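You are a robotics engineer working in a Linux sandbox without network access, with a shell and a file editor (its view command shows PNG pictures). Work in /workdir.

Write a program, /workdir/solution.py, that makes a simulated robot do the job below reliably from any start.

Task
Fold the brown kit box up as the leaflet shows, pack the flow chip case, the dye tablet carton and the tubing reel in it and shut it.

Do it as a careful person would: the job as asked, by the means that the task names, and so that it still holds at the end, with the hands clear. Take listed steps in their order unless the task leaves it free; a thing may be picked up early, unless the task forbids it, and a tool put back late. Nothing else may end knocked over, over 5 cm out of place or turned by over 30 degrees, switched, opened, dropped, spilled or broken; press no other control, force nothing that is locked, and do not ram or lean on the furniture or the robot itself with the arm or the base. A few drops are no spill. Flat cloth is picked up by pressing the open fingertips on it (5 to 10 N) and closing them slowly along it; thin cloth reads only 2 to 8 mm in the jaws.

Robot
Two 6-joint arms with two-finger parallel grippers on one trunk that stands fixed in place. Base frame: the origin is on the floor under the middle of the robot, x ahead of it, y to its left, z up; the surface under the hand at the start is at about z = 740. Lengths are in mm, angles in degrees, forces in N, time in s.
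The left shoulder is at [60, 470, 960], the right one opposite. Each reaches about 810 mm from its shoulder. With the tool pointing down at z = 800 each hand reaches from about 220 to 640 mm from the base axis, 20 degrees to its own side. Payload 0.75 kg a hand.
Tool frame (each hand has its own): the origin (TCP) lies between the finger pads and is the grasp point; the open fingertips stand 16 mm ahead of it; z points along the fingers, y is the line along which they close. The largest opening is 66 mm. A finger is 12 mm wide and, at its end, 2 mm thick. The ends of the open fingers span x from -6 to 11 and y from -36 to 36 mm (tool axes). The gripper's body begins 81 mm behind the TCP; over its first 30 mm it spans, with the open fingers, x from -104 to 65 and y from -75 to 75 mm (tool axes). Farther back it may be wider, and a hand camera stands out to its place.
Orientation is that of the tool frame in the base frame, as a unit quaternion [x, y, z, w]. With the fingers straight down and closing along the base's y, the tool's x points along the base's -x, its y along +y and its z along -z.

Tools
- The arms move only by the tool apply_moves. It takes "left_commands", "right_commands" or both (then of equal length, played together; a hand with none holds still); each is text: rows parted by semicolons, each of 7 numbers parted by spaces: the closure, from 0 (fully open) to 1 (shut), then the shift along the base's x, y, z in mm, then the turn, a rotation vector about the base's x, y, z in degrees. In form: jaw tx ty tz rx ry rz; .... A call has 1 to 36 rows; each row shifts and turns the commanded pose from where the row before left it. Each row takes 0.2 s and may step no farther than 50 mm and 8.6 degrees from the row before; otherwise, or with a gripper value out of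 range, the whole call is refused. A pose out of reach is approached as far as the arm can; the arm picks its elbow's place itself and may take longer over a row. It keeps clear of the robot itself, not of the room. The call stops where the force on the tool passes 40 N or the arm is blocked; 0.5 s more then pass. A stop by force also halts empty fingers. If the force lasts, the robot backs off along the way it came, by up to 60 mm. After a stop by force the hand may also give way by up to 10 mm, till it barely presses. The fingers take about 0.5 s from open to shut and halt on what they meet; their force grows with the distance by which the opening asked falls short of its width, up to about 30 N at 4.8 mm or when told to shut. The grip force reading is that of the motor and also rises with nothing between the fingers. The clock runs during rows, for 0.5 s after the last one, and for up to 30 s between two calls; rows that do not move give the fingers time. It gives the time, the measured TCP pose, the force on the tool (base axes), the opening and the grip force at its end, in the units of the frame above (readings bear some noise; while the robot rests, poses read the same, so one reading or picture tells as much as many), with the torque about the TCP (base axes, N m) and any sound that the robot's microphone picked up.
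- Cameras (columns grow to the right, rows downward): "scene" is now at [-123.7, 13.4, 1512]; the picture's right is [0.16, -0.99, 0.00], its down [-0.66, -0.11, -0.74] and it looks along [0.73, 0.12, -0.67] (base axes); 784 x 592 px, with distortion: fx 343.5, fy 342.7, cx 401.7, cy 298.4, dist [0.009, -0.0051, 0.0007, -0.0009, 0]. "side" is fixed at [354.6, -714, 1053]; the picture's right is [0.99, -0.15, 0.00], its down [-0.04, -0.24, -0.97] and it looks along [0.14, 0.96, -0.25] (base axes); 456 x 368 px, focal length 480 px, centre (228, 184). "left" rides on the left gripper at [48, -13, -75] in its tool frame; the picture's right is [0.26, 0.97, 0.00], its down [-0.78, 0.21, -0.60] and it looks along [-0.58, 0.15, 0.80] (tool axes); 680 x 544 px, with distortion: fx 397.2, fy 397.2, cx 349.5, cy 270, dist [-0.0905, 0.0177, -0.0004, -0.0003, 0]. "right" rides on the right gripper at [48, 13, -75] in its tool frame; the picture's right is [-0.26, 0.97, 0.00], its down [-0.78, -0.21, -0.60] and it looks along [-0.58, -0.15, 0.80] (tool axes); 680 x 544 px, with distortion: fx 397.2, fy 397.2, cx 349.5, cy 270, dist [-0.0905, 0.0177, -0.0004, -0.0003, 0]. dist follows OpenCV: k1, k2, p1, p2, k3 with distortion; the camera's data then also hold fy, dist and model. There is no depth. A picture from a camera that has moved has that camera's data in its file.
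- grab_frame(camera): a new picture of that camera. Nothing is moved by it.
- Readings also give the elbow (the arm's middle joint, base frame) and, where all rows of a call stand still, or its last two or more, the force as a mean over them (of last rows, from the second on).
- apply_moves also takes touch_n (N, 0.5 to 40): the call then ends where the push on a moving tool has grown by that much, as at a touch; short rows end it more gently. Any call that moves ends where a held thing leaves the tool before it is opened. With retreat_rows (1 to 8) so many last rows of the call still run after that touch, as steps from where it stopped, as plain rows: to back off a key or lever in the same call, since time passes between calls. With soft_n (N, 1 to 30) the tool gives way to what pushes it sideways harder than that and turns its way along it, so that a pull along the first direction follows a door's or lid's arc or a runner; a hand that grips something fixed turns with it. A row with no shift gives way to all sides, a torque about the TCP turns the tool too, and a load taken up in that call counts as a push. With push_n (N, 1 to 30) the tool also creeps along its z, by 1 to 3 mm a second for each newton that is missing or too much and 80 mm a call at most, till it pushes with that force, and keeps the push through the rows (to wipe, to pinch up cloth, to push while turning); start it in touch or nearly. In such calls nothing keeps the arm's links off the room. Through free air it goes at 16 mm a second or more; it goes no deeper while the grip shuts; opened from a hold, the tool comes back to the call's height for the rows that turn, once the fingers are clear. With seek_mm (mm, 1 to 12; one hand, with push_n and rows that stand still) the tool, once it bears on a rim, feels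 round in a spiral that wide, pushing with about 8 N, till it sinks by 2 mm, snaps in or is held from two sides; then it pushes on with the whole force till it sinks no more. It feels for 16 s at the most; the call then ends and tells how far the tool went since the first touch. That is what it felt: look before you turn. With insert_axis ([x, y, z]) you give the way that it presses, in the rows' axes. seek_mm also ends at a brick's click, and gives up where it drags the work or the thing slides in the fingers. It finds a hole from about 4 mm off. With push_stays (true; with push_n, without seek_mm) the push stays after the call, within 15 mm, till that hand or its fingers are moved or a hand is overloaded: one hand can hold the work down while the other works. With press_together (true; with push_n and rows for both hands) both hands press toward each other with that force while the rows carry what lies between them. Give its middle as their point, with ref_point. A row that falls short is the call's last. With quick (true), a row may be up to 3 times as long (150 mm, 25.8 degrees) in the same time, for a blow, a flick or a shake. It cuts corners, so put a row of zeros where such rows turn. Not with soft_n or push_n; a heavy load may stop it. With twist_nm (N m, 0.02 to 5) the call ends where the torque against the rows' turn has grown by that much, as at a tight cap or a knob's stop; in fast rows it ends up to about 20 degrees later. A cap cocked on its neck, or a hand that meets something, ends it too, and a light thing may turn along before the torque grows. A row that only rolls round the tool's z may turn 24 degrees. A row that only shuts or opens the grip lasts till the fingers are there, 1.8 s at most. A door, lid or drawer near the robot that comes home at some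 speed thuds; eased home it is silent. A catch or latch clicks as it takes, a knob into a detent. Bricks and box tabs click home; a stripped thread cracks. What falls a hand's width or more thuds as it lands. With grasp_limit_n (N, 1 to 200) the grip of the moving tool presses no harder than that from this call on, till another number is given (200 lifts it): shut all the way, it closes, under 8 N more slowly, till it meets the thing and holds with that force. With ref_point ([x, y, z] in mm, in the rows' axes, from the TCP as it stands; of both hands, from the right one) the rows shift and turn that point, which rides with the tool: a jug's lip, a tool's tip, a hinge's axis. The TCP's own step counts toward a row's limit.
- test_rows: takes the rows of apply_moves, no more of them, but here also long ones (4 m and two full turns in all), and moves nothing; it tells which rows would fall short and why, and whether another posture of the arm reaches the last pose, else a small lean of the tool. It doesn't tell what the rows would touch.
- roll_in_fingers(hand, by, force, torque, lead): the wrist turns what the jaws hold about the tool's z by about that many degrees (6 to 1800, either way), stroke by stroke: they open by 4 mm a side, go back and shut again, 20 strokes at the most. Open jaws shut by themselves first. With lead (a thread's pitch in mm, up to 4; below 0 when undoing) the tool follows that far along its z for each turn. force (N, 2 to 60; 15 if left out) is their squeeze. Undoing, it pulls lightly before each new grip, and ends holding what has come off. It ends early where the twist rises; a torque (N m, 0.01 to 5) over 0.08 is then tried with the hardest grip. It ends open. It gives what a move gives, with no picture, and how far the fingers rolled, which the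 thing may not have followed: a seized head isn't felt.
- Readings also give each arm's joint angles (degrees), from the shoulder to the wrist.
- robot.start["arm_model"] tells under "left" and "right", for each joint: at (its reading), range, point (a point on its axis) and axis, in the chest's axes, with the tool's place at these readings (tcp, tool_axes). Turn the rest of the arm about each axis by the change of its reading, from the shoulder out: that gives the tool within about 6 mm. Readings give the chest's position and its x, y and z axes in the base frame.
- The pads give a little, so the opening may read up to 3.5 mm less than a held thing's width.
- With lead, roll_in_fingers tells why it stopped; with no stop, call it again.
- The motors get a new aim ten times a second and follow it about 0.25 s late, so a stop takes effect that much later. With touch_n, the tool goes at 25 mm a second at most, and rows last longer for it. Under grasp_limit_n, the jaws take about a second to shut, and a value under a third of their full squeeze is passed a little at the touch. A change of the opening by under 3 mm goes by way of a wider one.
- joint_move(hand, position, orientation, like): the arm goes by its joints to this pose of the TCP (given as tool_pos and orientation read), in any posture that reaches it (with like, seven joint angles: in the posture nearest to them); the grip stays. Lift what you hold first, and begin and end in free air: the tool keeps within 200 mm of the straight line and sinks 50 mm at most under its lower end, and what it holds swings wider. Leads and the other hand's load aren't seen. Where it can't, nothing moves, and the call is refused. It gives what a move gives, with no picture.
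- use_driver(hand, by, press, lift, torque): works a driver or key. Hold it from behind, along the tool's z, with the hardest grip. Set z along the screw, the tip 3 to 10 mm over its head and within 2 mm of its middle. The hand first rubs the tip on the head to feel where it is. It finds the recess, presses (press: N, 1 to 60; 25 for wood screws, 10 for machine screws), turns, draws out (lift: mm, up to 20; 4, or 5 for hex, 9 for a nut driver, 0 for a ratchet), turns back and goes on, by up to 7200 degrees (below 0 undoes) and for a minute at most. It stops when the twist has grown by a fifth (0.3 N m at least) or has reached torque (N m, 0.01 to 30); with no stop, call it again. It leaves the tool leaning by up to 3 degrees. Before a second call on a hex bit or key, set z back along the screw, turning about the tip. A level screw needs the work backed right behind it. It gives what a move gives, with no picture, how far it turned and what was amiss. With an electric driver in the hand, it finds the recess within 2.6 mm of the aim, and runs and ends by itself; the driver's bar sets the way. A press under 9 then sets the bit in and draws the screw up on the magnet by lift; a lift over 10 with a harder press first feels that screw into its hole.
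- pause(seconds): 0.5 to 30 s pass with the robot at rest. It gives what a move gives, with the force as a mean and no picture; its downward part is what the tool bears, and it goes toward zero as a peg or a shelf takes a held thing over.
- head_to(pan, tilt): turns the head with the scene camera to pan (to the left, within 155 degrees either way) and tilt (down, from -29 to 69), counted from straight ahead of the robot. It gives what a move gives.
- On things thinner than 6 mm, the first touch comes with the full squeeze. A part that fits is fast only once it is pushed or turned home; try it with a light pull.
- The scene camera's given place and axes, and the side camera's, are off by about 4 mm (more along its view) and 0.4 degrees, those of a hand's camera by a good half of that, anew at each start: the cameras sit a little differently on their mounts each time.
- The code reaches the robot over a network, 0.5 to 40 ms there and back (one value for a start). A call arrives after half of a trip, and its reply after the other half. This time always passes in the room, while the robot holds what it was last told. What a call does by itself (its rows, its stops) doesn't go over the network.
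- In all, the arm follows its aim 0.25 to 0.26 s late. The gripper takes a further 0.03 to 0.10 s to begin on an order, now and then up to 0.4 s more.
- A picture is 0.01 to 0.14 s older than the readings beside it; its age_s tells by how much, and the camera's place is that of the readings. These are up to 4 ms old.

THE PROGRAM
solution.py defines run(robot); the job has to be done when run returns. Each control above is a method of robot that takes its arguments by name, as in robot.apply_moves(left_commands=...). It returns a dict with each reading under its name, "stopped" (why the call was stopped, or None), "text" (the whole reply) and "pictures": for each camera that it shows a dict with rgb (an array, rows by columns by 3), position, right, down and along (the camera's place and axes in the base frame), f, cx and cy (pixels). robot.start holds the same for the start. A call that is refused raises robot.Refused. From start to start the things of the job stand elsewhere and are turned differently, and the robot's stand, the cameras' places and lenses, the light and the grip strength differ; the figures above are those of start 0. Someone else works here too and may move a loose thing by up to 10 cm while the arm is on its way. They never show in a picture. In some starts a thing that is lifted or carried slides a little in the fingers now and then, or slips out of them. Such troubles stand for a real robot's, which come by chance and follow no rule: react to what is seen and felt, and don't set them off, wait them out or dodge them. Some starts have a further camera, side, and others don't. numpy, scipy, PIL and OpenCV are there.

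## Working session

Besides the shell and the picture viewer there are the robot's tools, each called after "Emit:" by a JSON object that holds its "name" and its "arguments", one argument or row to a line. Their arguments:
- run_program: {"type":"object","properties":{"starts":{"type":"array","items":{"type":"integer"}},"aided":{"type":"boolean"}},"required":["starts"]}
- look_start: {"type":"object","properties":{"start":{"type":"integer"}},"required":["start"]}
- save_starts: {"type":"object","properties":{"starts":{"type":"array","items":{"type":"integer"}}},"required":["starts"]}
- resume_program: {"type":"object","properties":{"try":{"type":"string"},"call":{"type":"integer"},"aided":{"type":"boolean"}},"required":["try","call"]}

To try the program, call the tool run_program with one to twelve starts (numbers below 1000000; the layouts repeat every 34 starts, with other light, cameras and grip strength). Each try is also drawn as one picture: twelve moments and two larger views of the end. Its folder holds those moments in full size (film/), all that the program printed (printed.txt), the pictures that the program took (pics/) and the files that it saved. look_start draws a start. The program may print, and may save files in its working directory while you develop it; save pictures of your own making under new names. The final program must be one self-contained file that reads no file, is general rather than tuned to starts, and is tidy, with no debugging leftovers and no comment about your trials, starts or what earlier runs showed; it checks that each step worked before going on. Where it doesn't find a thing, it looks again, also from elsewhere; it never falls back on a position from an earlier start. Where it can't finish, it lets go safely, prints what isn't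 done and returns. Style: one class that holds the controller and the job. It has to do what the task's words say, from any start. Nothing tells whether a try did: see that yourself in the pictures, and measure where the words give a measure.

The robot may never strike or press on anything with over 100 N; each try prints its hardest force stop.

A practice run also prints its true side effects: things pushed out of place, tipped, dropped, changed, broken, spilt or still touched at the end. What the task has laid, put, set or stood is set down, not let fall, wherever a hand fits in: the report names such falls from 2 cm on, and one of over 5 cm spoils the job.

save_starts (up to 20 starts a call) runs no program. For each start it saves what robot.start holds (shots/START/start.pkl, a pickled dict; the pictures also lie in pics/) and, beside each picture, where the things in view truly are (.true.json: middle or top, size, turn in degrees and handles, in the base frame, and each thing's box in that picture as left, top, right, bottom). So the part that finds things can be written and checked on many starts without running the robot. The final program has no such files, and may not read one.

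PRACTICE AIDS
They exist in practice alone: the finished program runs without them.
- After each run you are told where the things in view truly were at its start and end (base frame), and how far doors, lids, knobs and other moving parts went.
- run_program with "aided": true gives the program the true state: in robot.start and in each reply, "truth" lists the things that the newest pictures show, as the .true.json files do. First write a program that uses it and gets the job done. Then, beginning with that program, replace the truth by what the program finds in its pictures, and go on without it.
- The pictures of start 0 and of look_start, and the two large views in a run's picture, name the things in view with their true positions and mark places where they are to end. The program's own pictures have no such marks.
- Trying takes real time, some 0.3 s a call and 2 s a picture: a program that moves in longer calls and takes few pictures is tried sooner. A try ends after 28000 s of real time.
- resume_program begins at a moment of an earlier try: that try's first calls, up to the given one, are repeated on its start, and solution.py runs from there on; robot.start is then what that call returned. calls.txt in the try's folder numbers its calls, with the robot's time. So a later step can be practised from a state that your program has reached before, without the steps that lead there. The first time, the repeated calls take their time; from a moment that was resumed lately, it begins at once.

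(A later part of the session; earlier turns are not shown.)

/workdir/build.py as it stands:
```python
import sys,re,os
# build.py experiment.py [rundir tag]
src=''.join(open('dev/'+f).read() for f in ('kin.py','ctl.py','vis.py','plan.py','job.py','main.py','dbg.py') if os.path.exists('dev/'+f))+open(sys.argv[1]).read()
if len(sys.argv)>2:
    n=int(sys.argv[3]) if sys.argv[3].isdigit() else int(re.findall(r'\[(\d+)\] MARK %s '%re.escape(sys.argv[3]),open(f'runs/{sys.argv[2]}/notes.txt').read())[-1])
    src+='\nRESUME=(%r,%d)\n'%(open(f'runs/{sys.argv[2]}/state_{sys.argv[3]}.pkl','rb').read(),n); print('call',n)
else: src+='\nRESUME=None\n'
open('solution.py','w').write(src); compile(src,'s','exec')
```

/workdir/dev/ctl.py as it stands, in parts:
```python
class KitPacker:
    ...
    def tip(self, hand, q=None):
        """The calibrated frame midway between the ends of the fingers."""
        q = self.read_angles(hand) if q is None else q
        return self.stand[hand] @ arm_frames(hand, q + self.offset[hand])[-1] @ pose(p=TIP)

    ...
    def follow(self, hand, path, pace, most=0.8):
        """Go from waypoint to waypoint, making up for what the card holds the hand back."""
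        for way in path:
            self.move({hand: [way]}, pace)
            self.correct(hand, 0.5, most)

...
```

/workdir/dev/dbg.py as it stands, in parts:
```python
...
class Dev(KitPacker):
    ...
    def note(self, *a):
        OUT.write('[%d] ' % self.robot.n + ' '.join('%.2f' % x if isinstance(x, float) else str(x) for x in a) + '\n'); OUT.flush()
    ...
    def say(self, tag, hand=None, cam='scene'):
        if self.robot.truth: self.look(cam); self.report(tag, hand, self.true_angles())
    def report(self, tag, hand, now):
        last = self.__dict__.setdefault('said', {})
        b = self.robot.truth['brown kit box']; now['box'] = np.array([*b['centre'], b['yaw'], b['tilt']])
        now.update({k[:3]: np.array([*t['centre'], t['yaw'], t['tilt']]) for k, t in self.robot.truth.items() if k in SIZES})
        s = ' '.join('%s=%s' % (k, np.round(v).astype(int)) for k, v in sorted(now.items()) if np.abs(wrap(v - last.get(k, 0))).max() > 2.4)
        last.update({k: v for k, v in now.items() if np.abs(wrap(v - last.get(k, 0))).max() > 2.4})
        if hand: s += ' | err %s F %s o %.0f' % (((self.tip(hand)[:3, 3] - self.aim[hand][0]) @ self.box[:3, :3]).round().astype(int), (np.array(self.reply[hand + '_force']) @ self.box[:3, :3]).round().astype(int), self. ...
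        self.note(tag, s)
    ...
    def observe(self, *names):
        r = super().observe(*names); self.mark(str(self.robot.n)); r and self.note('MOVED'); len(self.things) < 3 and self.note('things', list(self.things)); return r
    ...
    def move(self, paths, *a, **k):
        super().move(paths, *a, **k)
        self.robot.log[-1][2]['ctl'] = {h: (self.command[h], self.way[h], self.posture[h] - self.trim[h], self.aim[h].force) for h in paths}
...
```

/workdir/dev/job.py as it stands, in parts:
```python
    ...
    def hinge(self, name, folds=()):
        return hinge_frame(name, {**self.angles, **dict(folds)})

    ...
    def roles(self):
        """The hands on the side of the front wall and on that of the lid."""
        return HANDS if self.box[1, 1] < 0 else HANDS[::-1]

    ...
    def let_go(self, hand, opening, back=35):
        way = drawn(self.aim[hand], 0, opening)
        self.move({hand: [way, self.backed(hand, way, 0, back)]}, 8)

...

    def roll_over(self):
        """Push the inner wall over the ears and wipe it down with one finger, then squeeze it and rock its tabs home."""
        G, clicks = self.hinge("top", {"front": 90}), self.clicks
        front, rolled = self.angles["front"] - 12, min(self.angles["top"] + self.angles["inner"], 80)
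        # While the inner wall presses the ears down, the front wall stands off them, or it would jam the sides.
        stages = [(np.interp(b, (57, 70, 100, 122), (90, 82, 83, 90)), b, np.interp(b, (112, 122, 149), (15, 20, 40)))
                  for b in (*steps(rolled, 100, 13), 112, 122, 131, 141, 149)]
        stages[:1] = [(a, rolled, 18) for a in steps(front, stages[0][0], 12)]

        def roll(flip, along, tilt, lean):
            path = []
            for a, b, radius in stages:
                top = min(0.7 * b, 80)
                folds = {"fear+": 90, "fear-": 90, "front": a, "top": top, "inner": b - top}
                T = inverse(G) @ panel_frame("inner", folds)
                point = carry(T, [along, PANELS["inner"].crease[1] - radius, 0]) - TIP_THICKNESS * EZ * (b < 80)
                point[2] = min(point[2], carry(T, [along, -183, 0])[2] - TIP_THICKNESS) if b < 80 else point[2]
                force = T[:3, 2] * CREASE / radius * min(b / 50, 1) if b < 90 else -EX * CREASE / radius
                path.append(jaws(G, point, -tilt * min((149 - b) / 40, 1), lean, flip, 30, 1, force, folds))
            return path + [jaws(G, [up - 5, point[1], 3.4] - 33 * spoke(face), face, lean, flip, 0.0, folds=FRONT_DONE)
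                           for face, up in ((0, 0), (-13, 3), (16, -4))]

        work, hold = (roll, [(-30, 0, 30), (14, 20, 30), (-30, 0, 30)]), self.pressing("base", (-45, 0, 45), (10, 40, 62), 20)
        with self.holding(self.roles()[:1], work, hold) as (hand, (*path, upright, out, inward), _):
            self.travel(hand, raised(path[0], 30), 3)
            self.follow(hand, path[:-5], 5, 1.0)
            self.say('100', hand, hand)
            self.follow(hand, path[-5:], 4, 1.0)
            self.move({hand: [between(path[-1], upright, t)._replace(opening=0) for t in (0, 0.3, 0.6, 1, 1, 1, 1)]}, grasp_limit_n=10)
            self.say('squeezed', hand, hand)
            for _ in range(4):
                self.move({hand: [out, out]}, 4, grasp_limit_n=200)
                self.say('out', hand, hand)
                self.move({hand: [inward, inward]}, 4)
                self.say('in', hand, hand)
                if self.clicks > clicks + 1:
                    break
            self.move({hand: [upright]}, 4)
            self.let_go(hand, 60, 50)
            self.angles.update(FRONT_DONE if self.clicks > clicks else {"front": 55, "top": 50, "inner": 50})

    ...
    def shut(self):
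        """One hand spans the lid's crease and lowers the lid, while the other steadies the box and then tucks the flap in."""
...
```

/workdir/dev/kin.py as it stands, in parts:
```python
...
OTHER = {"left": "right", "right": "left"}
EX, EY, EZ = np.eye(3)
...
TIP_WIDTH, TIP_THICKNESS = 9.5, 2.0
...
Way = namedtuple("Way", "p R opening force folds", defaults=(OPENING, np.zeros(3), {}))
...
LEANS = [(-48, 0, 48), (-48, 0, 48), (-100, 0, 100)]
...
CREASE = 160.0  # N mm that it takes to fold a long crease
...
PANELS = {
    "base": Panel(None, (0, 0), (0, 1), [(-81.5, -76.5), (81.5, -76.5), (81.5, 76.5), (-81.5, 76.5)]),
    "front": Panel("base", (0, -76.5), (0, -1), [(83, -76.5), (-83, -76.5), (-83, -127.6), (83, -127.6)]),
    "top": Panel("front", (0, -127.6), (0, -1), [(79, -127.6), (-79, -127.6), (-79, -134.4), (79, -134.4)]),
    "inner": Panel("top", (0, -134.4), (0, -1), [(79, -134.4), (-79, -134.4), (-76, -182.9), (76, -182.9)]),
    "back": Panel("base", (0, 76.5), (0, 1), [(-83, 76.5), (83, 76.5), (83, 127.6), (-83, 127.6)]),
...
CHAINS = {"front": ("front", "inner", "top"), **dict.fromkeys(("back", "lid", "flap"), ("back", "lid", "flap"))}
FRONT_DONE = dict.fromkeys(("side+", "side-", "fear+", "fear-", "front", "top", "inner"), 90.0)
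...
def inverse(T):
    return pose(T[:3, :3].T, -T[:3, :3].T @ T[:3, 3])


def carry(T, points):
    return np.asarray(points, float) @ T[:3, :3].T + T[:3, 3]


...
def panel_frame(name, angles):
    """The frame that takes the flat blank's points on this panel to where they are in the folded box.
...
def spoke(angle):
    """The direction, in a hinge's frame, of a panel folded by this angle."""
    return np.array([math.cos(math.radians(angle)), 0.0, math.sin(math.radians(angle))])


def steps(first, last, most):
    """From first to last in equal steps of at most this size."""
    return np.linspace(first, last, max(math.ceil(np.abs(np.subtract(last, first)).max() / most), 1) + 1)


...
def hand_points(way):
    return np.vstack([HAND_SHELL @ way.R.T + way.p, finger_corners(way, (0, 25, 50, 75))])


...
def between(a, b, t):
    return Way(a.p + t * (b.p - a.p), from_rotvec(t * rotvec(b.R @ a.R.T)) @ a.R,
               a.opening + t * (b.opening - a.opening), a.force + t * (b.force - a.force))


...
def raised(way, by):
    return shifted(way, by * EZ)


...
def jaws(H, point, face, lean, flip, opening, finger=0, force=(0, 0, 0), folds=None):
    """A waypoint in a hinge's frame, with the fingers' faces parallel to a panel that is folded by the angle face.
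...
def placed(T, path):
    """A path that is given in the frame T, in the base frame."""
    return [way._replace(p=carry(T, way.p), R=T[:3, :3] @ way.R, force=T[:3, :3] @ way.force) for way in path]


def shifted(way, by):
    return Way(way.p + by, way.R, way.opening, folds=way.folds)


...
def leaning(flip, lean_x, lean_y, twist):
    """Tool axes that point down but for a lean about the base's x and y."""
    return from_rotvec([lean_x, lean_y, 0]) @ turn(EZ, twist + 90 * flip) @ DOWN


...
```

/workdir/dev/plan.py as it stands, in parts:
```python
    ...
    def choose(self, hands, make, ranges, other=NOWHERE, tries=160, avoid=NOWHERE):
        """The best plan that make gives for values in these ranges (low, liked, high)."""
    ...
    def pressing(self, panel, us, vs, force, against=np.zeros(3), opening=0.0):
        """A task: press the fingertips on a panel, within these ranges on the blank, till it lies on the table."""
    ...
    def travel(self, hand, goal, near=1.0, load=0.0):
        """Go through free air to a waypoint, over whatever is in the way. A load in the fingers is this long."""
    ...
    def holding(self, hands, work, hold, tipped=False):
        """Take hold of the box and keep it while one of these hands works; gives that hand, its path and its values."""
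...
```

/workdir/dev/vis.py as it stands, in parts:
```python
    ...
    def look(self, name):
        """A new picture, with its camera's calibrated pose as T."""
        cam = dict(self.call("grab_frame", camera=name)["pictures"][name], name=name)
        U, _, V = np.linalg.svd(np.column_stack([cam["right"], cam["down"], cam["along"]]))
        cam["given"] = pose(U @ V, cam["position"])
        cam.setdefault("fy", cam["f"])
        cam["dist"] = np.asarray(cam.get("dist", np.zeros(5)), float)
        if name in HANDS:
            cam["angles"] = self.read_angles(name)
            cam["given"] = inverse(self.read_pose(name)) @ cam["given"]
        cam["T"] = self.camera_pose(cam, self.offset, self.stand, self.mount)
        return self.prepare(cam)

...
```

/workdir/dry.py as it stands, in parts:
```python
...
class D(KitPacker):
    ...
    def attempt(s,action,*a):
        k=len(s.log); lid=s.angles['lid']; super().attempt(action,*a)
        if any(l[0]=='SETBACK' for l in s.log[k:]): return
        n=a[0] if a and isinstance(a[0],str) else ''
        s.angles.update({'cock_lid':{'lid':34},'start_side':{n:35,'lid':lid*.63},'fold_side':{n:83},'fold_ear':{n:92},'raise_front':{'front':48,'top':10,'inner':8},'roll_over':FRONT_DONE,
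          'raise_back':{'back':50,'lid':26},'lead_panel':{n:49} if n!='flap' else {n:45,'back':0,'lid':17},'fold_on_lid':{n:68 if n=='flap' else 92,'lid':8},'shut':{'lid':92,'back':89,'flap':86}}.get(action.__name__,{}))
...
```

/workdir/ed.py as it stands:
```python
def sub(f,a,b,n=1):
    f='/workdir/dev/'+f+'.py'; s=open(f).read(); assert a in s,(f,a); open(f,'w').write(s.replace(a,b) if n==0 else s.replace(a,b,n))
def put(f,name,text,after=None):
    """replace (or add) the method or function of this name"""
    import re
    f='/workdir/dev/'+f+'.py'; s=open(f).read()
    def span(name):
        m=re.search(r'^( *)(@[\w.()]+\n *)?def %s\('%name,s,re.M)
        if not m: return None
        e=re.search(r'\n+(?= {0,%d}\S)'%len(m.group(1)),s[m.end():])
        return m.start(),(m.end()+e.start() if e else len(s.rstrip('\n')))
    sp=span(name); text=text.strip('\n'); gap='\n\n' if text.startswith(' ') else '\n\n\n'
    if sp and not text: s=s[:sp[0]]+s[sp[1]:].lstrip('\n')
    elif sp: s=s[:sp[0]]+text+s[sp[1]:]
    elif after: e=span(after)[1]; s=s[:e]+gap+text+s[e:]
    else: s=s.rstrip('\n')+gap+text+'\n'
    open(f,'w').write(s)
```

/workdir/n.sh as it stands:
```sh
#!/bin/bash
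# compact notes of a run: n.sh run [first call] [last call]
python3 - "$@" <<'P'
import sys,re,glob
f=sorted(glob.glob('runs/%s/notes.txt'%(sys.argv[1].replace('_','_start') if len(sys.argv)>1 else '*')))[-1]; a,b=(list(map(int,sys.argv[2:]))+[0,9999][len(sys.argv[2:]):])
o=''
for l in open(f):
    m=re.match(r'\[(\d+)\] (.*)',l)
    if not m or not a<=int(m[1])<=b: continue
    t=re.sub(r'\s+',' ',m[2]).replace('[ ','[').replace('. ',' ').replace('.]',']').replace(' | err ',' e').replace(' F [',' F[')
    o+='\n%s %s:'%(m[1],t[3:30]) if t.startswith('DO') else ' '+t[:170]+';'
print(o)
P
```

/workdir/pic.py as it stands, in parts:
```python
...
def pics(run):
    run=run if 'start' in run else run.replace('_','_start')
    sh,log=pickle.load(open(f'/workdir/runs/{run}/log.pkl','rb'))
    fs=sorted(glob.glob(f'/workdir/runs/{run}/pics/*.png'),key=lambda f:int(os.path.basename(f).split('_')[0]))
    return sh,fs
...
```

```bash
cd /workdir && sed -i "s/t\[:170\]/t[:170 if 'SETBACK' not in t else 45]/" n.sh; for r in 050_3 050_4 050_11; do ./n.sh $r | grep -E "roll_over" | cut -c1-640 | head -2; done; for r in 048_5 048_7 048_13 048_19; do ./n.sh $r | grep -E "roll_over" | cut -c1-400; done; diff <(sed -n '/def roll_over/,/def swinging/p' old/dev_0700/job.py) <(sed -n '/def roll_over/,/def swinging/p' dev/job.py)
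```

```text
403 roll_over: plan left 0.72 [-1 4 20 6]; 100 fear+=103 fear-=100 front=92 inner=10 top=55 e[1 -2 4] F[5 -5 19] o 31; SETBACK a move ended early: stopped in row 2 ; => box=[398 17 741 -178 0] fear+=88 fear-=91 front=51 top=28; ERR [1 0 0] inner+23 top-28 bear++8;
436 roll_over: plan left 0.70 [1 2 20 8]; 100 fear+=97 fear-=100 front=85 inner=20 top=70 e[1 0 1] F[3 0 10] o 31; squeezed fear+=90 fear-=90 front=89 inner=64 side+=90 side-=90 top=96 e[2 6 -1] F[-3 7 0] o 23; out inner=109 top=68 e[2 -6 -3] F[2 -2 4] o 12; heard: click, click; in inner=100 top=81 e[1 7 5] F[5 -6 9] o 13; => ; ERR [0 0 0] bear++8;
401 roll_over: plan right 0.73 [1 0 21 3]; 100 fear+=104 fear-=104 front=92 inner=9 side-=82 top=57 e[-2 -1 4] F[-3 -2 17] o 31; SETBACK a move ended early: stopped in row 2 ; => box=[412 -2 742 4 0] fear-=89 front=52 inner=2 lid=18 top=32; ERR [-1 -1 -0] inner+26 top-29 bear-+9; MOVED; station [390 -60] 0.00;
448 roll_over: plan right 0.70 [1 0 20 0]; 100 fear+=99 fear-=99 front=91 inner=10 top=62 e[-2 0 3] F[-6 -1 14] o 32; squeezed fear+=90 fear-=90 inner=98 side+=88 side-=88 top=74 e[1 3 2] F[2 3 0] o 15; out inner=118 top=58 e[1 -5 -1] F[2 1 1] o 12; in box=[398 -50 744 0 2] inner=108 top=73 e[1 8 8] F[-4 -4 8] o 12; out box=[398 -50 741 0 0] inner=119 top=57 e[1 -5 -2] F[3 2 -2] o 12; in box=[398 -50 744 0 2] inner=111 top=69 e[2 8 8] F[-5 -4 8] o 12; out box=[398 -50 741 0 0] inner=119 top=56 e[1 -5 -3] F[3 3 0] o 12; in box=[398 -50 744 0 2] inner=113 top=67 e[1 8 8] F[-3 -2 8] o 12; out box=[398 -50 741 0 0] inner=119 top=56 e[1 
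392 roll_over: plan left 0.71 [-1 0 20 0]; 100 fear+=109 fear-=104 front=92 inner=10 side-=82 top=59 e[0 0 2] F[1 -1 13] o 31; SETBACK a move ended early: stopped in row 2 ; => box=[398 55 741 -178 0] fear+=89 fear-=88 front=52 inner=1 lid=18 top=32; ERR [1 -1 0] inner+28 top-31 bear++7;
425 roll_over: plan left 0.69 [-1 0 20 0]; 100 fear+=102 fear-=100 front=92 top=59 e[1 -6 1] F[8 -8 16] o 29; SETBACK a move ended early: stopped in row 2 ; => box=[406 49 741 180 0] fear+=89 fear-=88 front=52 top=32; ERR [-0 -1 0] inner+27 top-31 bear++7;
435 roll_over: plan left 0.70 [-1 0 20 0]; 100 fear+=114 fear-=108 front=93 inner=11 side+=82 side-=81 top=60 e[-0.5 -1.9 5.8] F[6 -9 21] o 29; SETBACK a move ended early: stopped in row 2 ; => box=[375 45 742 -179 0] fear+=88 fear-=88 front=52 inner=1 top=32;
469 roll_over: plan left 0.71 [-1 1 20 1]; 100 box=[375 45 741 -179 0] fear+=95 fear-=96 front=89 inner=10 side+=89 side-=89 top=86 e[1.5 -1.6 -1.5] F[2 0 9] o 31; squeezed fear+=90 fear-=90 inner=62 side+=90 side-=91 top=97 e[-1.1 6.8 3.8] F[-4 7 -1] o 22; out inner=103 side+=89 side-=89 top=71 e[-1.6 -4.4 1.7] F[1 -2 4] o 13; in front=90 inner=107 top=73 e[-1.8 7.4 6.6] F[3 -2 6] o 13; out top=7
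403 roll_over: plan right 0.72 [1 -20 22 -11]; 100 box=[415 -29 741 3 0] fear+=98 fear-=98 front=91 inner=34 top=56 e[-0 -1.8 3 ] F[-4 -4 16] o 31; stop stopped in row 2 (right hand):; squeezed box=[416 -29 741 3 0] fear+=90 fear-=90 front=89 inner=110 side+=87 side-=87 e[1.4 3.7 4 ] F[-1 0 2] o 18; out box=[416 -28 741 3 0] front=90 inner=120 e[2.6 -5.3 -0.3] F[0 -1 1] o 12; in back=2 box=[416 -2
460 roll_over: plan right 0.72 [-1 -2 21 -7]; 100 fear+=117 fear-=115 front=83 inner=42 side+=88 side-=88 top=62 e[0.3 8 14.1] F[-12 -2 28] o 29; SETBACK a move ended early: stopped in row 2 ; => box=[415 -10 742 3 0] fear-=89 front=52 inner=34 side+=83 side-=84 top=46;
489 roll_over: plan right 0.71 [-1 -19 20 -7]; 100 box=[415 -11 741 3 0] fear+=94 fear-=91 front=81 inner=50 side+=85 top=55 e[1.4 -1.8 1.1] F[-1 -2 7] o 31; squeezed fear+=90 fear-=90 front=89 inner=92 side+=88 side-=88 top=77 e[3.8 2.7 6.2] F[3 2 0] o 15; out front=90 inner=112 top=64 e[4 -5.8 3.3] F[0 -4 4] o 12; heard: click, click; in box=[415 -11 742 3 1] inner=100 top=81 e[3.8 7 9.4] F[-2 -
404 roll_over: plan left 0.73 [-1 0 20 0]; 100 fear+=104 fear-=104 front=92 inner=14 side+=83 top=61 e[-1.4 -2.2 5.7] F[3 -6 19] o 30; SETBACK a move ended early: stopped in row 2 ; => box=[369 62 741 -179 0] fear+=89 fear-=89 front=51 inner=12 lid=16 top=31;
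436 roll_over: plan left 0.71 [-1 -4 20 -9]; 100 fear+=98 fear-=98 front=91 inner=27 side+=85 side-=85 top=66 e[0 -0.5 1.5] F[2 0 10] o 31; squeezed box=[369 63 741 -179 0] fear+=90 fear-=90 front=89 inner=63 side+=90 side-=90 top=97 e[-2 5.7 3.4] F[-3 5 -1] o 22; out inner=107 side+=88 side-=88 top=69 e[-2.5 -5.7 1.4] F[1 -1 1] o 12; heard: click, click; in box=[369 63 742 -179 1] front=90 inner=
358 roll_over: plan left 0.72 [-1 0 20 0]; 100 box=[376 69 741 -178 0] fear+=110 fear-=106 front=92 inner=14 side+=83 top=60 e[-0.9 -1.5 6.1] F[5 -11 23] o 30; SETBACK a move ended early: stopped in row 2 ; => box=[377 67 742 -179 0] fear+=89 fear-=88 front=52 inner=2 lid=24 top=32;
390 roll_over: plan left 0.74 [-1 0 20 0]; 100 box=[377 67 741 -179 0] fear+=95 fear-=95 front=89 inner=11 lid=18 side+=89 side-=89 top=87 e[0.8 -2.6 -0.7] F[2 -1 9] o 31; squeezed fear+=90 fear-=90 inner=62 side+=90 side-=90 top=97 e[-1.7 6.5 5.1] F[-2 5 -1] o 21; out inner=67 top=93 e[-1.8 -1.8 3 ] F[0 0 4] o 19; in fear+=92 fear-=92 front=91 inner=74 side+=89 side-=89 top=87 e[-2 14 10.2] F[2 3
5,6c5,8
<         stages = ([(a, rolled, 18) for a in steps(front, 90, 12)] + [(90, a, 15) for a in steps(rolled, 100, 15)[1:]]
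<                   + [(90, 112, 15), (90, 122, 20), (90, 131, 27), (90, 141, 33), (90, 149, 40)])
---
>         # While the inner wall presses the ears down, the front wall stands off them, or it would jam the sides.
>         stages = [(np.interp(b, (57, 70, 100, 122), (90, 82, 83, 90)), b, np.interp(b, (112, 122, 149), (15, 20, 40)))
>                   for b in (*steps(rolled, 100, 13), 112, 122, 131, 141, 149)]
>         stages[:1] = [(a, rolled, 18) for a in steps(front, stages[0][0], 12)]
29c31
<             for attempt in range(4):
---
>             for _ in range(4):
34c36
<                 if self.clicks > clicks:
---
>                 if self.clicks > clicks + 1:
40c42
<     def swinging(self, *poses):
---
>     def swinging(self, rest, *poses):
```

```bash
cd /workdir; grep -n " 100 " runs/050_start9/notes.txt | cut -c1-20; cat > lg.py <<'E'
# lg.py run hand first last: tip and force per call in the box frame
import sys; from t13 import *
run,hand,a,b=sys.argv[1].replace('_','_start'),sys.argv[2],int(sys.argv[3]),int(sys.argv[4])
sh,log=pickle.load(open(f'runs/{run}/log.pkl','rb')); n0=sh[0]['n']-1-[i for i,l in enumerate(log) if l[0]=='grab_frame'][0]
for n,(k,kw,r) in enumerate(log,n0+1):
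    if a<=n<=b and k!='grab_frame':
        d=D([s for s in sh if s['n']<=n][-1]['state']); d.reply=r
        print(n,k[:5],carry(inverse(d.box),d.tip(hand)[:3,3]).round(1),'F',(np.array(r[hand+'_force'])@d.box[:3,:3]).round(),'o',r[hand+'_opening'],(r['stopped'] or '')[:20])
E
python3 lg.py 050_9 left 415 428;  python3 lg.py 050_9 left 446 460
```

```text
68:[429] 100 fear+=1
74:[459] 100 fear+=1
80:[489] 100 fear+=1
86:[519] 100 fear+=1
92:[550] 100 fear+=1
415 apply [   0.6 -181.7   39. ] F [-1. -1.  2.] o 31.2 
416 apply [   3.  -170.2   47.8] F [-0. -1. -1.] o 30.9 
417 apply [   0.9 -153.3   59.9] F [ 1. -1. -2.] o 30.9 
418 apply [   1.4 -133.2   67.1] F [ 3. -3.  1.] o 30.9 
419 apply [   3.  -112.4   72.1] F [ 2. -2.  1.] o 30.9 
420 apply [  1.9 -93.5  71.5] F [ 3. -3.  1.] o 30.9 
421 apply [  1.7 -87.8  70.9] F [ 3. -4.  4.] o 30.6 
422 apply [  1.8 -84.7  69.7] F [ 2. -6.  4.] o 30.6 
423 apply [  1.7 -81.9  66.2] F [ 1. -7.  7.] o 30.6 
424 apply [  1.5 -78.6  64.4] F [-0. -6.  8.] o 30.9 
425 apply [  1.7 -78.4  63.3] F [-2. -2.  9.] o 31.2 
426 apply [  1.8 -78.8  60.9] F [-0. -2. 10.] o 31.2 
427 apply [  2.1 -77.1  56.6] F [-0. -1. 12.] o 31.8 
428 apply [  2.  -76.5  54.9] F [ 3. -1. 16.] o 31.8 
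447 apply [ -10.8 -148.6   86.5] F [ 1. -1.  1.] o 30.9 
448 apply [  -6.7 -137.2   59.3] F [-1.  0.  1.] o 30.9 
449 apply [  -8.5 -122.8   64.6] F [ 3. -1.  1.] o 30.6 
450 apply [  -9.5 -111.3   68.3] F [ 2. -2.  1.] o 30.6 
451 apply [-10.1 -98.7  70.1] F [ 4. -2.  1.] o 30.6 
452 apply [ -9.8 -84.9  68.5] F [ 3. -3.  1.] o 30.6 
453 apply [ -9.3 -80.9  65.5] F [ 1. -2.  3.] o 30.9 
454 apply [ -8.3 -78.4  61.5] F [ 1. -2.  5.] o 30.9 
455 apply [ -8.1 -80.1  59.8] F [-2.  1.  3.] o 30.9 
456 apply [ -8.9 -83.1  58.1] F [-0. -1.  5.] o 30.9 
457 apply [ -8.9 -82.7  56.2] F [ 6. -4. 11.] o 30.9 
458 apply [ -9.5 -82.1  55.7] F [14. -9. 21.] o 30.6 
460 apply [-14.4 -78.9  55.6] F [ 17. -15.  28.] o 30.0 
```

```bash
cd /workdir && cat > p.py <<'E'
from ed import *
put('job','roll_over','''
    def roll_over(self):
        """Push the inner wall over the ears and wipe it down with one finger, then squeeze it and rock its tabs home."""
        G, clicks = self.hinge("top", {"front": 90}), self.clicks
        front, rolled = self.angles["front"] - 12, min(self.angles["top"] + self.angles["inner"], 80)
        stages = [(a, rolled) for a in steps(front, 88, 14)] + [(88, b) for b in steps(rolled, 150, 13)[1:]]

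        def roll(flip, along, tilt, lean):
            path = []
            for a, b in stages:
                folds = {"fear+": 90, "fear-": 90, "front": a, "top": 0.55 * b, "inner": 0.45 * b}
                T = inverse(G) @ panel_frame("inner", folds)
                point = carry(T, [along, -170, 0]) - TIP_THICKNESS * EZ * (b < 80)
                point[2] = min(point[2], carry(T, [along, -183, 0])[2] - TIP_THICKNESS) if b < 80 else point[2]
                face = -tilt * min((150 - b) / 50, 1)
                opening = max((point[2] + 6) / spoke(face)[0], 30)
                path.append(jaws(G, point, face, lean, flip, opening, 1, T[:3, 2] * 4 * min(b / 90, 1), folds))
            return path + [jaws(G, [up - 5, point[1], 3.4] - 30 * spoke(face), face, lean, flip, 0.0, folds=FRONT_DONE)
                           for face, up in ((0, 0), (-13, 3), (6, -4))]

        work, hold = (roll, [(-30, 0, 30), (14, 20, 30), (-30, 0, 30)]), self.pressing("base", (-45, 0, 45), (10, 40, 62), 20)
        with self.holding(self.roles()[:1], work, hold) as (hand, (*path, upright, out, inward), _):
            self.travel(hand, raised(path[0], 20), 3)
            self.follow(hand, path[:-7], 5, 1.0)
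            for way in path[-7:]:
                self.follow(hand, [way], 4, 1.0)
                self.say('b%d' % (way.folds['top'] / .55), hand, hand)
            self.move({hand: [between(path[-1], upright, t)._replace(opening=0) for t in (0, 0.3, 0.6, 1, 1, 1, 1)]}, grasp_limit_n=12)
            self.say('squeezed', hand, hand)
            for _ in range(3):
                if self.reply[hand + "_opening"] > 15:
                    self.move({hand: [upright._replace(force=8 * EZ)] * 2}, 4, grasp_limit_n=200)
                    self.say('up', hand, hand)
                if self.reply[hand + "_opening"] > 15:
                    self.move({hand: [out, out]}, 4, grasp_limit_n=200)
                    self.say('out', hand, hand)
                self.move({hand: [inward, inward._replace(force=-12 * EZ)]}, 4, grasp_limit_n=14)
                self.say('in', hand, hand)
                self.move({hand: [upright]}, 4)
                if self.clicks > clicks + 1:
                    break
            self.let_go(hand, 60, 50)
            self.angles.update(FRONT_DONE if self.clicks > clicks else {"front": 55, "top": 50, "inner": 50})
''')
E
python3 p.py; cat > e24.py <<'E'
def experiment(d):
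    d.attempt(d.roll_over); d.observe(*CHAINS['front'])
E
python3 build.py e24.py 050_start9 407
```

```text
call 407
```

Emit:
{"name": "resume_program", "arguments": {
  "try": "050_start9",
  "call": 407,
  "aided": true
}}

```text
start 9: the program ran to its end; ended at 981 s after 52 calls; force stops 0; side effects: none; picture: runs/051_start9/film.png
truly, at the start (base frame, mm): brown kit box middle [470.0, 89.0, 741.0], turned 152.0 degrees; flow chip case middle [391.0, 271.0, 749.0], turned 21.0 degrees; brown kit box inside top [469.0, 87.0, 743.0], turned 152.0 degrees; dye tablet carton middle [374.0, 359.0, 749.0], turned -31.0 degrees; tubing reel middle [521.0, -333.0, 749.0], turned 34.0 degrees; brown kit box right front ear middle [424.0, 230.0, 741.0], turned to -0.0 degrees (shut 90.0, open 0.0); brown kit box right side middle [375.0, 140.0, 741.0], turned to -0.0 degrees (shut 90.0, open 0.0); brown kit box lid middle [375.0, -86.0, 741.0], turned to -0.0 degrees (shut 90.0, open 0.0); brown kit box right lid wing middle [289.0, -43.0, 741.0], turned to 0.0 degrees (shut 90.0, open 0.0); brown kit box back wall middle [421.0, -1.0, 741.0], turned to -0.0 degrees (shut 90.0, open 0.0); brown kit box right back ear middle [327.0, 50.0, 741.0], turned to 0.0 degrees (shut 90.0, open 0.0); brown kit box front wall middle [518.0, 179.0, 741.0], turned to -0.0 degrees (shut 90.0, open 0.0); brown kit box wall top middle [532.0, 204.0, 741.0], turned to -0.0 degrees (shut 90.0, open 0.0); brown kit box inner wall middle [546.0, 229.0, 741.0], turned to -0.0 degrees (shut 90.0, open 0.0); brown kit box lid flap middle [331.0, -168.0, 741.0], turned to 0.0 degrees (shut 90.0, open 0.0); brown kit box left lid wing middle [458.0, -135.0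, 741.0], turned to 0.0 degrees (shut 90.0, open 0.0)
truly, at the end (base frame, mm): brown kit box middle [404.0, 40.0, 742.0], turned 177.0 degrees; flow chip case middle [519.0, 343.0, 749.0], turned 101.0 degrees; brown kit box inside top [404.0, 38.0, 743.0], turned 177.0 degrees; dye tablet carton middle [374.0, 359.0, 749.0], turned -31.0 degrees; tubing reel middle [524.0, -439.0, 749.0], turned 34.0 degrees; brown kit box lid flap middle [391.0, -243.0, 795.0], turned to 0.9 degrees (shut 90.0, open 0.0); brown kit box wall top middle [409.0, 148.0, 785.0], turned to 34.0 degrees (shut 90.0, open 0.0); brown kit box right lid wing middle [298.0, -154.0, 766.0], turned to 0.3 degrees (shut 90.0, open 0.0); brown kit box lid middle [395.0, -156.0, 765.0], turned to 18.8 degrees (shut 90.0, open 0.0); brown kit box inner wall middle [408.0, 125.0, 799.0], turned to 69.5 degrees (shut 90.0, open 0.0); brown kit box right front ear middle [352.0, 116.0, 770.0], turned to 88.2 degrees (shut 90.0, open 0.0); brown kit box front wall middle [408.0, 132.0, 762.0], turned to 52.0 degrees (shut 90.0, open 0.0); brown kit box left lid wing middle [491.0, -163.0, 766.0], turned to 0.4 degrees (shut 90.0, open 0.0); brown kit box left front ear middle [464.0, 111.0, 771.0], turned to 87.5 degrees (shut 90.0, open 0.0); brown kit box right back ear middle [315.0, -58.0, 767.0], turned to -0.7 degrees (shut 90.0, open 0.0); brown kit box right side middle [320.0, 43.0, 767.0], turned to 84.1 degrees (shut 90.0, open 0.0)
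truly, parts that move: brown kit box right front ear turns from 90 (shut) to 0 (open) degrees: -0 at the start, -14.6 to 151.2 on the way, 88.2 at the end; brown kit box right side turns from 90 (shut) to 0 (open) degrees: -0 at the start, -0 to 141.6 on the way, 84.1 at the end; brown kit box lid turns from 90 (shut) to 0 (open) degrees: -0 at the start, -0 to 69.7 on the way, 18.8 at the end; brown kit box right lid wing turns from 90 (shut) to 0 (open) degrees: 0 at the start, 0 to 0.5 on the way, 0.3 at the end; brown kit box back wall turns from 90 (shut) to 0 (open) degrees: -0 at the start, -3.1 to 0.2 on the way, -0 at the end; brown kit box right back ear turns from 90 (shut) to 0 (open) degrees: 0 at the start, -14.6 to 0.1 on the way, -0.7 at the end; brown kit box front wall turns from 90 (shut) to 0 (open) degrees: -0 at the start, -0.3 to 92.4 on the way, 52 at the end; brown kit box wall top turns from 90 (shut) to 0 (open) degrees: -0 at the start, -0.1 to 63.1 on the way, 34 at the end
```

```bash
cd /workdir; ./n.sh
```

```text
407 roll_over: plan left 0.34 [-1 3 21 8]; b77 fear+=105 fear-=102 front=92 inner=12 top=55 e[1 3 2] F[0 0 5] o 44; b89 fear+=100 inner=24 top=59 e[1 1 1] F[2 -2 6] o 49; b101 inner=40 side-=84 top=54 e[1 1 3] F[3 -4 9] o 48; b113 fear+=92 fear-=92 front=89 inner=64 e[0 -1 -3] F[0 -1 4] o 46; b125 fear+=89 fear-=89 inner=74 top=58 e[1 0 -3] F[1 -1 5] o 42; b137 inner=83 e[1 0 0] F[3 0 5] o 37; b150 inner=93 e[1 1 1] F[2 0 6] o 32; squeezed inner=111 side+=88 side-=88 top=62 e[0 3 1] F[1 1 7] o 14; in inner=117 e[0 3 3] F[2 -2 16] o 9; in e[0 3 3] F[1 -1 15] o 9; in e[0 3 2] F[2 -2 14] o 9; => front=52 inner=70 side+=84 side-=81 top=34; ERR [1 1 -0] top+16 inner-18;
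```

```bash
cd /workdir; cat > p.py <<'E'
from ed import *
put('job','roll_over','''
    def roll_over(self):
        """Lead the inner wall over the ears and squeeze it shut. The other hand presses on top till its tabs click home."""
        G, clicks = self.hinge("top", {"front": 90}), self.clicks
        front, rolled = self.angles["front"] - 12, min(self.angles["top"] + self.angles["inner"], 105)
        stages = [(a, rolled) for a in steps(front, 88, 14)] + [(88, b) for b in steps(rolled, 150, 13)[1:]]

        def roll(flip, along, tilt, lean):
            path = []
            for a, b in stages:
                folds = {"fear+": 90, "fear-": 90, "front": a, "top": min(0.7 * b, 60), "inner": max(0.3 * b, b - 60)}
                T = inverse(G) @ panel_frame("inner", folds)
                point = carry(T, [along, -170, 0]) - TIP_THICKNESS * EZ * (b < 80)
                point[2] = min(point[2], carry(T, [along, -183, 0])[2] - TIP_THICKNESS) if b < 80 else point[2]
                face = -tilt * min((150 - b) / 45, 1) - (88 - a) / 2 * (b > 80)
                opening = max((point[2] - carry(T, [0, -134.4, 0])[2] + 11) / spoke(face)[0], 30)
                path.append(jaws(G, point, face, lean, flip, opening, 1, T[:3, 2] * 4 * min((b - rolled) / 90, 1), folds))
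            return path + [jaws(G, [-35, point[1], 3.4], 0, lean, flip, 10.0, folds=FRONT_DONE)]

        def press(flip, along, lean_x, lean_y, twist):
            way = Way(np.array([along, -72, 55]), leaning(flip, lean_x, lean_y, twist), 0.0, folds=FRONT_DONE)
            way = shifted(way, way.R[:, 0] * np.clip(10 * way.R[2, 0], -1, 1) * TIP_WIDTH / 2)
            return [raised(way, 10), way, way._replace(force=-18 * EZ)]

        work, hold = (roll, [(-40, 0, 40), (14, 20, 30), (-30, 0, 30)]), self.pressing("base", (-45, 0, 45), (10, 40, 62), 20)
        with self.holding(self.roles()[:1], work, hold) as (hand, (*path, shut), _):
            self.travel(hand, raised(path[0], 20), 3)
            self.follow(hand, path[:-6], 5, 1.0)
            for way in path[-6:]:
                self.follow(hand, [way], 4, 1.0)
                self.say('b%d' % (way.folds['top'] + way.folds['inner']), hand, hand)
            self.move({hand: [between(path[-1], shut, t)._replace(opening=0) for t in (0, 0.3, 0.6, 1, 1, 1, 1)]}, grasp_limit_n=12)
            self.say('squeezed', hand, hand)
        other = OTHER[hand]
        self.angles.update(FRONT_DONE)
        self.trim[hand] = np.zeros(6)
        self.move({hand: [self.aim[hand]]})
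        self.say('free', hand, hand)
        plan = self.choose([other], press, [(-65, 0, 65), *LEANS], hand_points(self.aim[hand]), 900)
        self.note('press', plan.cost, np.round(plan.values))
        above, on, down = placed(self.box, plan.path)
        self.travel(other, above)
        self.move({other: [on, down]}, 4)
        self.say('pressed', other, hand)
        for opening in (10, 13, 16):
            self.move({hand: [shut._replace(opening=opening)]}, 2, grasp_limit_n=200)
            self.say('open', hand, hand)
        self.move({other: [on, above]}, 4)
        self.let_go(hand, 60, 50)
        self.angles.update(FRONT_DONE if self.clicks > clicks else {"front": 52, "top": 35, "inner": 70})
''')
E
python3 p.py; python3 build.py e24.py 050_start9 407
```

```text
call 407
```

Emit:
{"name": "resume_program", "arguments": {
  "try": "050_start9",
  "call": 407,
  "aided": true
}}

```text
start 9: the program ran to its end; ended at 997 s after 58 calls; force stops 0; side effects: none; picture: runs/052_start9/film.png
truly, at the start (base frame, mm): brown kit box middle [470.0, 89.0, 741.0], turned 152.0 degrees; flow chip case middle [391.0, 271.0, 749.0], turned 21.0 degrees; brown kit box inside top [469.0, 87.0, 743.0], turned 152.0 degrees; dye tablet carton middle [374.0, 359.0, 749.0], turned -31.0 degrees; tubing reel middle [521.0, -333.0, 749.0], turned 34.0 degrees; brown kit box right front ear middle [424.0, 230.0, 741.0], turned to -0.0 degrees (shut 90.0, open 0.0); brown kit box right side middle [375.0, 140.0, 741.0], turned to -0.0 degrees (shut 90.0, open 0.0); brown kit box lid middle [375.0, -86.0, 741.0], turned to -0.0 degrees (shut 90.0, open 0.0); brown kit box right lid wing middle [289.0, -43.0, 741.0], turned to 0.0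 degrees (shut 90.0, open 0.0); brown kit box back wall middle [421.0, -1.0, 741.0], turned to -0.0 degrees (shut 90.0, open 0.0); brown kit box right back ear middle [327.0, 50.0, 741.0], turned to 0.0 degrees (shut 90.0, open 0.0); brown kit box front wall middle [518.0, 179.0, 741.0], turned to -0.0 degrees (shut 90.0, open 0.0); brown kit box wall top middle [532.0, 204.0, 741.0], turned to -0.0 degrees (shut 90.0, open 0.0); brown kit box inner wall middle [546.0, 229.0, 741.0], turned to -0.0 degrees (shut 90.0, open 0.0); brown kit box lid flap middle [331.0, -168.0, 741.0], turned to 0.0 degrees (shut 90.0, open 0.0); brown kit box left lid wing middle [458.0, -135.0, 741.0], turned to 0.0 degrees (shut 90.0, open 0.0)
truly, at the end (base frame, mm): brown kit box middle [405.0, 35.0, 742.0], turned 179.0 degrees; flow chip case middle [519.0, 343.0, 749.0], turned 101.0 degrees; brown kit box inside top [405.0, 33.0, 743.0], turned 179.0 degrees; dye tablet carton middle [374.0, 359.0, 749.0], turned -31.0 degrees; tubing reel middle [524.0, -439.0, 749.0], turned 34.0 degrees; brown kit box lid flap middle [398.0, -248.0, 795.0], turned to 0.9 degrees (shut 90.0, open 0.0); brown kit box right lid wing middle [303.0, -161.0, 766.0], turned to 0.3 degrees (shut 90.0, open 0.0); brown kit box lid middle [400.0, -161.0, 765.0], turned to 19.0 degrees (shut 90.0, open 0.0); brown kit box wall top middle [406.0, 108.0, 794.0], turned to 71.9 degrees (shut 90.0, open 0.0); brown kit box right front ear middle [354.0, 109.0, 768.0], turned to 89.6 degrees (shut 90.0, open 0.0); brown kit box left lid wing middle [496.0, -166.0, 766.0], turned to 0.4 degrees (shut 90.0, open 0.0); brown kit box front wall middle [406.0, 111.0, 767.0], turned to 89.8 degrees (shut 90.0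, open 0.0); brown kit box inner wall middle [406.0, 104.0, 769.0], turned to 106.9 degrees (shut 90.0, open 0.0); brown kit box left front ear middle [459.0, 107.0, 768.0], turned to 89.6 degrees (shut 90.0, open 0.0); brown kit box right back ear middle [320.0, -65.0, 767.0], turned to -0.7 degrees (shut 90.0, open 0.0); brown kit box back wall middle [402.0, -68.0, 742.0], turned to -0.0 degrees (shut 90.0, open 0.0)
truly, parts that move: brown kit box right front ear turns from 90 (shut) to 0 (open) degrees: -0 at the start, -0 to 111.4 on the way, 89.6 at the end; brown kit box right side turns from 90 (shut) to 0 (open) degrees: -0 at the start, -0 to 88.5 on the way, 88.4 at the end; brown kit box lid turns from 90 (shut) to 0 (open) degrees: -0 at the start, -0 to 19.1 on the way, 19 at the end; brown kit box right lid wing turns from 90 (shut) to 0 (open) degrees: 0 at the start, 0 to 0.4 on the way, 0.3 at the end; brown kit box back wall turns from 90 (shut) to 0 (open) degrees: -0 at the start, -0.2 to 0.2 on the way, -0 at the end; brown kit box right back ear turns from 90 (shut) to 0 (open) degrees: 0 at the start, -0.8 to 0 on the way, -0.7 at the end; brown kit box front wall turns from 90 (shut) to 0 (open) degrees: -0 at the start, -0 to 92.4 on the way, 89.8 at the end; brown kit box wall top turns from 90 (shut) to 0 (open) degrees: -0 at the start, -0 to 73.2 on the way, 71.9 at the end
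```

```bash
cd /workdir; ./n.sh
```

```text
407 roll_over: plan left 0.13 [-1 0 20 0]; b89 fear+=99 fear-=102 front=91 inner=23 top=58 e[0 1 3] F[1 -1 7] o 50; b101 inner=37 side-=85 e[0 2 2] F[-1 2 6] o 50; b113 fear+=89 fear-=90 front=86 inner=51 side+=87 top=70 e[0 -3 -3] F[0 1 3] o 46; b125 inner=60 e[4 -1 -4] F[2 1 4] o 42; b137 inner=68 e[3 0 -2] F[2 1 3] o 36; b150 inner=79 side-=88 e[3 0 -1] F[3 1 3] o 30; squeezed front=89 inner=99 top=73 e[-1 2 3] F[3 -1 10] o 14; free inner=109 top=69 e[1 2 3] F[-2 3 -1] o 10; press 1.79 [-1 65 -34 48 -33]; travel right 1.50; pressed e[9 -4 -2] F[0 -2 17] o 0; open top=73 e[2 2 4] F[-2 1 -2] o 9; open inner=107 e[2 2 4] F[-1 0 0] o 13; open e[2 2 4] F[-2 1 -1] o 16; => box=[405 35 742 179 0]; ERR [-0 0 -0] top+18 inner-17;
```

```bash
cd /workdir; cat > p.py <<'E'
from ed import *
put('job','roll_over','''
    def roll_over(self):
        """Lead the inner wall over the ears, wipe it down from its crease, then squeeze it and rock its tabs home."""
        G, clicks = self.hinge("top", {"front": 90}), self.clicks
        front, rolled = self.angles["front"] - 12, min(self.angles["top"] + self.angles["inner"], 105)
        stages = ([(a, rolled, 36) for a in steps(front, 88, 14)] + [(88, b, 36) for b in steps(rolled, 110, 13)[1:]]
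                  + [(88, 110, 26), (90, 114, 16), (90, 128, 16), (90, 140, 20), (90, 146, 29), (90, 150, 39)])

        def roll(flip, along, tilt, lean):
            path = []
            for a, b, radius in stages:
                top = np.interp(b, (0, 85, 110, 128), (0, 60, 62, 84))
                folds = {"fear+": 90, "fear-": 90, "front": a, "top": top, "inner": b - top}
                T = inverse(G) @ panel_frame("inner", folds)
                crease, point, edge = carry(T, [(along, PANELS["inner"].crease[1] - r, 0) for r in (0, radius, 49)])
                point[2] = min(point[2], edge[2]) - TIP_THICKNESS if b < 80 else point[2]
                face = -tilt * min((150 - b) / 40, 1) - max(88 - a, 0) / 2 * (b > 80)
                opening = max((point[2] - crease[2] + 13) / spoke(face)[0], 30)
                force = (T[:3, 2] * (b - rolled) / 90 if b <= 110 else -EX) * CREASE / radius
                path.append(jaws(G, point, face, lean, flip, opening, 1, force, folds))
            return path + [jaws(G, [up - 5, point[1], 3.4] - 33 * spoke(face), face, lean, flip, 0.0, folds=FRONT_DONE)
                           for face, up in ((0, 0), (-13, 3), (16, -4))]

        work, hold = (roll, [(-30, 0, 30), (14, 20, 30), (-30, 0, 30)]), self.pressing("base", (-45, 0, 45), (10, 40, 62), 20)
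        with self.holding(self.roles()[:1], work, hold) as (hand, (*path, upright, out, inward), _):
            self.travel(hand, raised(path[0], 20), 3)
            self.follow(hand, path[:-8], 5, 1.0)
            for way in path[-8:]:
                self.follow(hand, [way], 4, 1.0)
                self.say('b%d' % (way.folds['top'] + way.folds['inner']), hand, hand)
            self.move({hand: [between(path[-1], upright, t)._replace(opening=0) for t in (0, 0.3, 0.6, 1, 1, 1, 1)]}, grasp_limit_n=10)
            self.say('squeezed', hand, hand)
            for _ in range(4):
                if self.reply[hand + "_opening"] > 15.5:
                    self.move({hand: [out, out]}, 4, grasp_limit_n=200)
                    self.say('out', hand, hand)
                if self.clicks < clicks + 2:
                    self.move({hand: [inward, inward]}, 4, grasp_limit_n=200)
                    self.say('in', hand, hand)
                self.move({hand: [upright]}, 4)
                if self.clicks >= clicks + 2:
                    break
            self.let_go(hand, 60, 50)
            self.angles.update(FRONT_DONE if self.clicks > clicks else {"front": 52, "top": 45, "inner": 60})
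''')
E
python3 p.py; python3 build.py e24.py 050_start9 407
```

```text
call 407
```

Emit:
{"name": "resume_program", "arguments": {
  "try": "050_start9",
  "call": 407,
  "aided": true
}}

```text
start 9: the program ran to its end; ended at 993 s after 59 calls; force stops 0; side effects: none; picture: runs/053_start9/film.png
truly, at the start (base frame, mm): brown kit box middle [470.0, 89.0, 741.0], turned 152.0 degrees; flow chip case middle [391.0, 271.0, 749.0], turned 21.0 degrees; brown kit box inside top [469.0, 87.0, 743.0], turned 152.0 degrees; dye tablet carton middle [374.0, 359.0, 749.0], turned -31.0 degrees; tubing reel middle [521.0, -333.0, 749.0], turned 34.0 degrees; brown kit box right front ear middle [424.0, 230.0, 741.0], turned to -0.0 degrees (shut 90.0, open 0.0); brown kit box right side middle [375.0, 140.0, 741.0], turned to -0.0 degrees (shut 90.0, open 0.0); brown kit box lid middle [375.0, -86.0, 741.0], turned to -0.0 degrees (shut 90.0, open 0.0); brown kit box right lid wing middle [289.0, -43.0, 741.0], turned to 0.0 degrees (shut 90.0, open 0.0); brown kit box back wall middle [421.0, -1.0, 741.0], turned to -0.0 degrees (shut 90.0, open 0.0); brown kit box right back ear middle [327.0, 50.0, 741.0], turned to 0.0 degrees (shut 90.0, open 0.0); brown kit box front wall middle [518.0, 179.0, 741.0], turned to -0.0 degrees (shut 90.0, open 0.0); brown kit box wall top middle [532.0, 204.0, 741.0], turned to -0.0 degrees (shut 90.0, open 0.0); brown kit box inner wall middle [546.0, 229.0, 741.0], turned to -0.0 degrees (shut 90.0, open 0.0); brown kit box lid flap middle [331.0, -168.0, 741.0], turned to 0.0 degrees (shut 90.0, open 0.0); brown kit box left lid wing middle [458.0, -135.0, 741.0], turned to 0.0 degrees (shut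 90.0, open 0.0)
truly, at the end (base frame, mm): brown kit box middle [404.0, 40.0, 741.0], turned 177.0 degrees; flow chip case middle [519.0, 343.0, 749.0], turned 101.0 degrees; brown kit box inside top [404.0, 38.0, 743.0], turned 177.0 degrees; dye tablet carton middle [374.0, 359.0, 749.0], turned -31.0 degrees; tubing reel middle [524.0, -439.0, 749.0], turned 34.0 degrees; brown kit box lid flap middle [389.0, -243.0, 795.0], turned to 0.9 degrees (shut 90.0, open 0.0); brown kit box wall top middle [410.0, 148.0, 785.0], turned to 33.7 degrees (shut 90.0, open 0.0); brown kit box right lid wing middle [297.0, -153.0, 766.0], turned to 0.3 degrees (shut 90.0, open 0.0); brown kit box lid middle [394.0, -156.0, 765.0], turned to 18.8 degrees (shut 90.0, open 0.0); brown kit box inner wall middle [409.0, 125.0, 798.0], turned to 71.2 degrees (shut 90.0, open 0.0); brown kit box right front ear middle [354.0, 117.0, 770.0], turned to 88.1 degrees (shut 90.0, open 0.0); brown kit box front wall middle [409.0, 132.0, 762.0], turned to 52.1 degrees (shut 90.0, open 0.0); brown kit box left lid wing middle [490.0, -164.0, 766.0], turned to 0.4 degrees (shut 90.0, open 0.0); brown kit box left front ear middle [465.0, 111.0, 771.0], turned to 87.5 degrees (shut 90.0, open 0.0); brown kit box right back ear middle [315.0, -57.0, 767.0], turned to -0.7 degrees (shut 90.0, open 0.0); brown kit box right side middle [320.0, 44.0, 767.0], turned to 84.1 degrees (shut 90.0, open 0.0)
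truly, parts that move: brown kit box right front ear turns from 90 (shut) to 0 (open) degrees: -0 at the start, -0 to 107.5 on the way, 88.1 at the end; brown kit box right side turns from 90 (shut) to 0 (open) degrees: -0 at the start, -0 to 88 on the way, 84.1 at the end; brown kit box lid turns from 90 (shut) to 0 (open) degrees: -0 at the start, -0 to 18.9 on the way, 18.8 at the end; brown kit box right lid wing turns from 90 (shut) to 0 (open) degrees: 0 at the start, 0 to 0.4 on the way, 0.3 at the end; brown kit box back wall turns from 90 (shut) to 0 (open) degrees: -0 at the start, -0 to 2.3 on the way, -0 at the end; brown kit box right back ear turns from 90 (shut) to 0 (open) degrees: 0 at the start, -0.8 to 0 on the way, -0.7 at the end; brown kit box front wall turns from 90 (shut) to 0 (open) degrees: -0 at the start, -0 to 92 on the way, 52.1 at the end; brown kit box wall top turns from 90 (shut) to 0 (open) degrees: -0 at the start, -0 to 61.7 on the way, 33.7 at the end
```

```bash
cd /workdir; ./n.sh
```

```text
407 roll_over: plan left 0.72 [-1 2 20 5]; b98 fear+=102 fear-=103 front=91 inner=31 side-=84 top=60 e[1 2 2] F[1 0 8] o 52; b110 inner=55 top=51 e[1 2 2] F[1 0 8] o 51; b110 fear+=89 fear-=89 front=85 inner=68 side+=87 top=60 e[6 -1 -8] F[-2 6 3] o 41; b114 inner=77 side-=87 top=57 e[8 1 -10] F[-2 5 1] o 31; b128 e[6 1 -2] F[3 1 5] o 31; b140 e[2 2 1] F[2 0 5] o 31; b146 inner=87 e[-2 0 2] F[2 0 3] o 31; b150 front=88 inner=92 e[-3 0 2] F[2 1 2] o 32; squeezed front=90 inner=118 top=61 e[-2 1 3] F[-1 2 0] o 10; in e[-3 7 10] F[5 -2 7] o 13; in back=2 box=[404 39 744 177 2] e[-3 7 10] F[3 0 6] o 12; in e[-4 8 10] F[3 -1 6] o 12; in e[-4 7 10] F[3 -2 6] o 12; => back=-1 box=[404 40 741 177 0] front=52 inner=71 side+=84 side-=81 top=34;
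```

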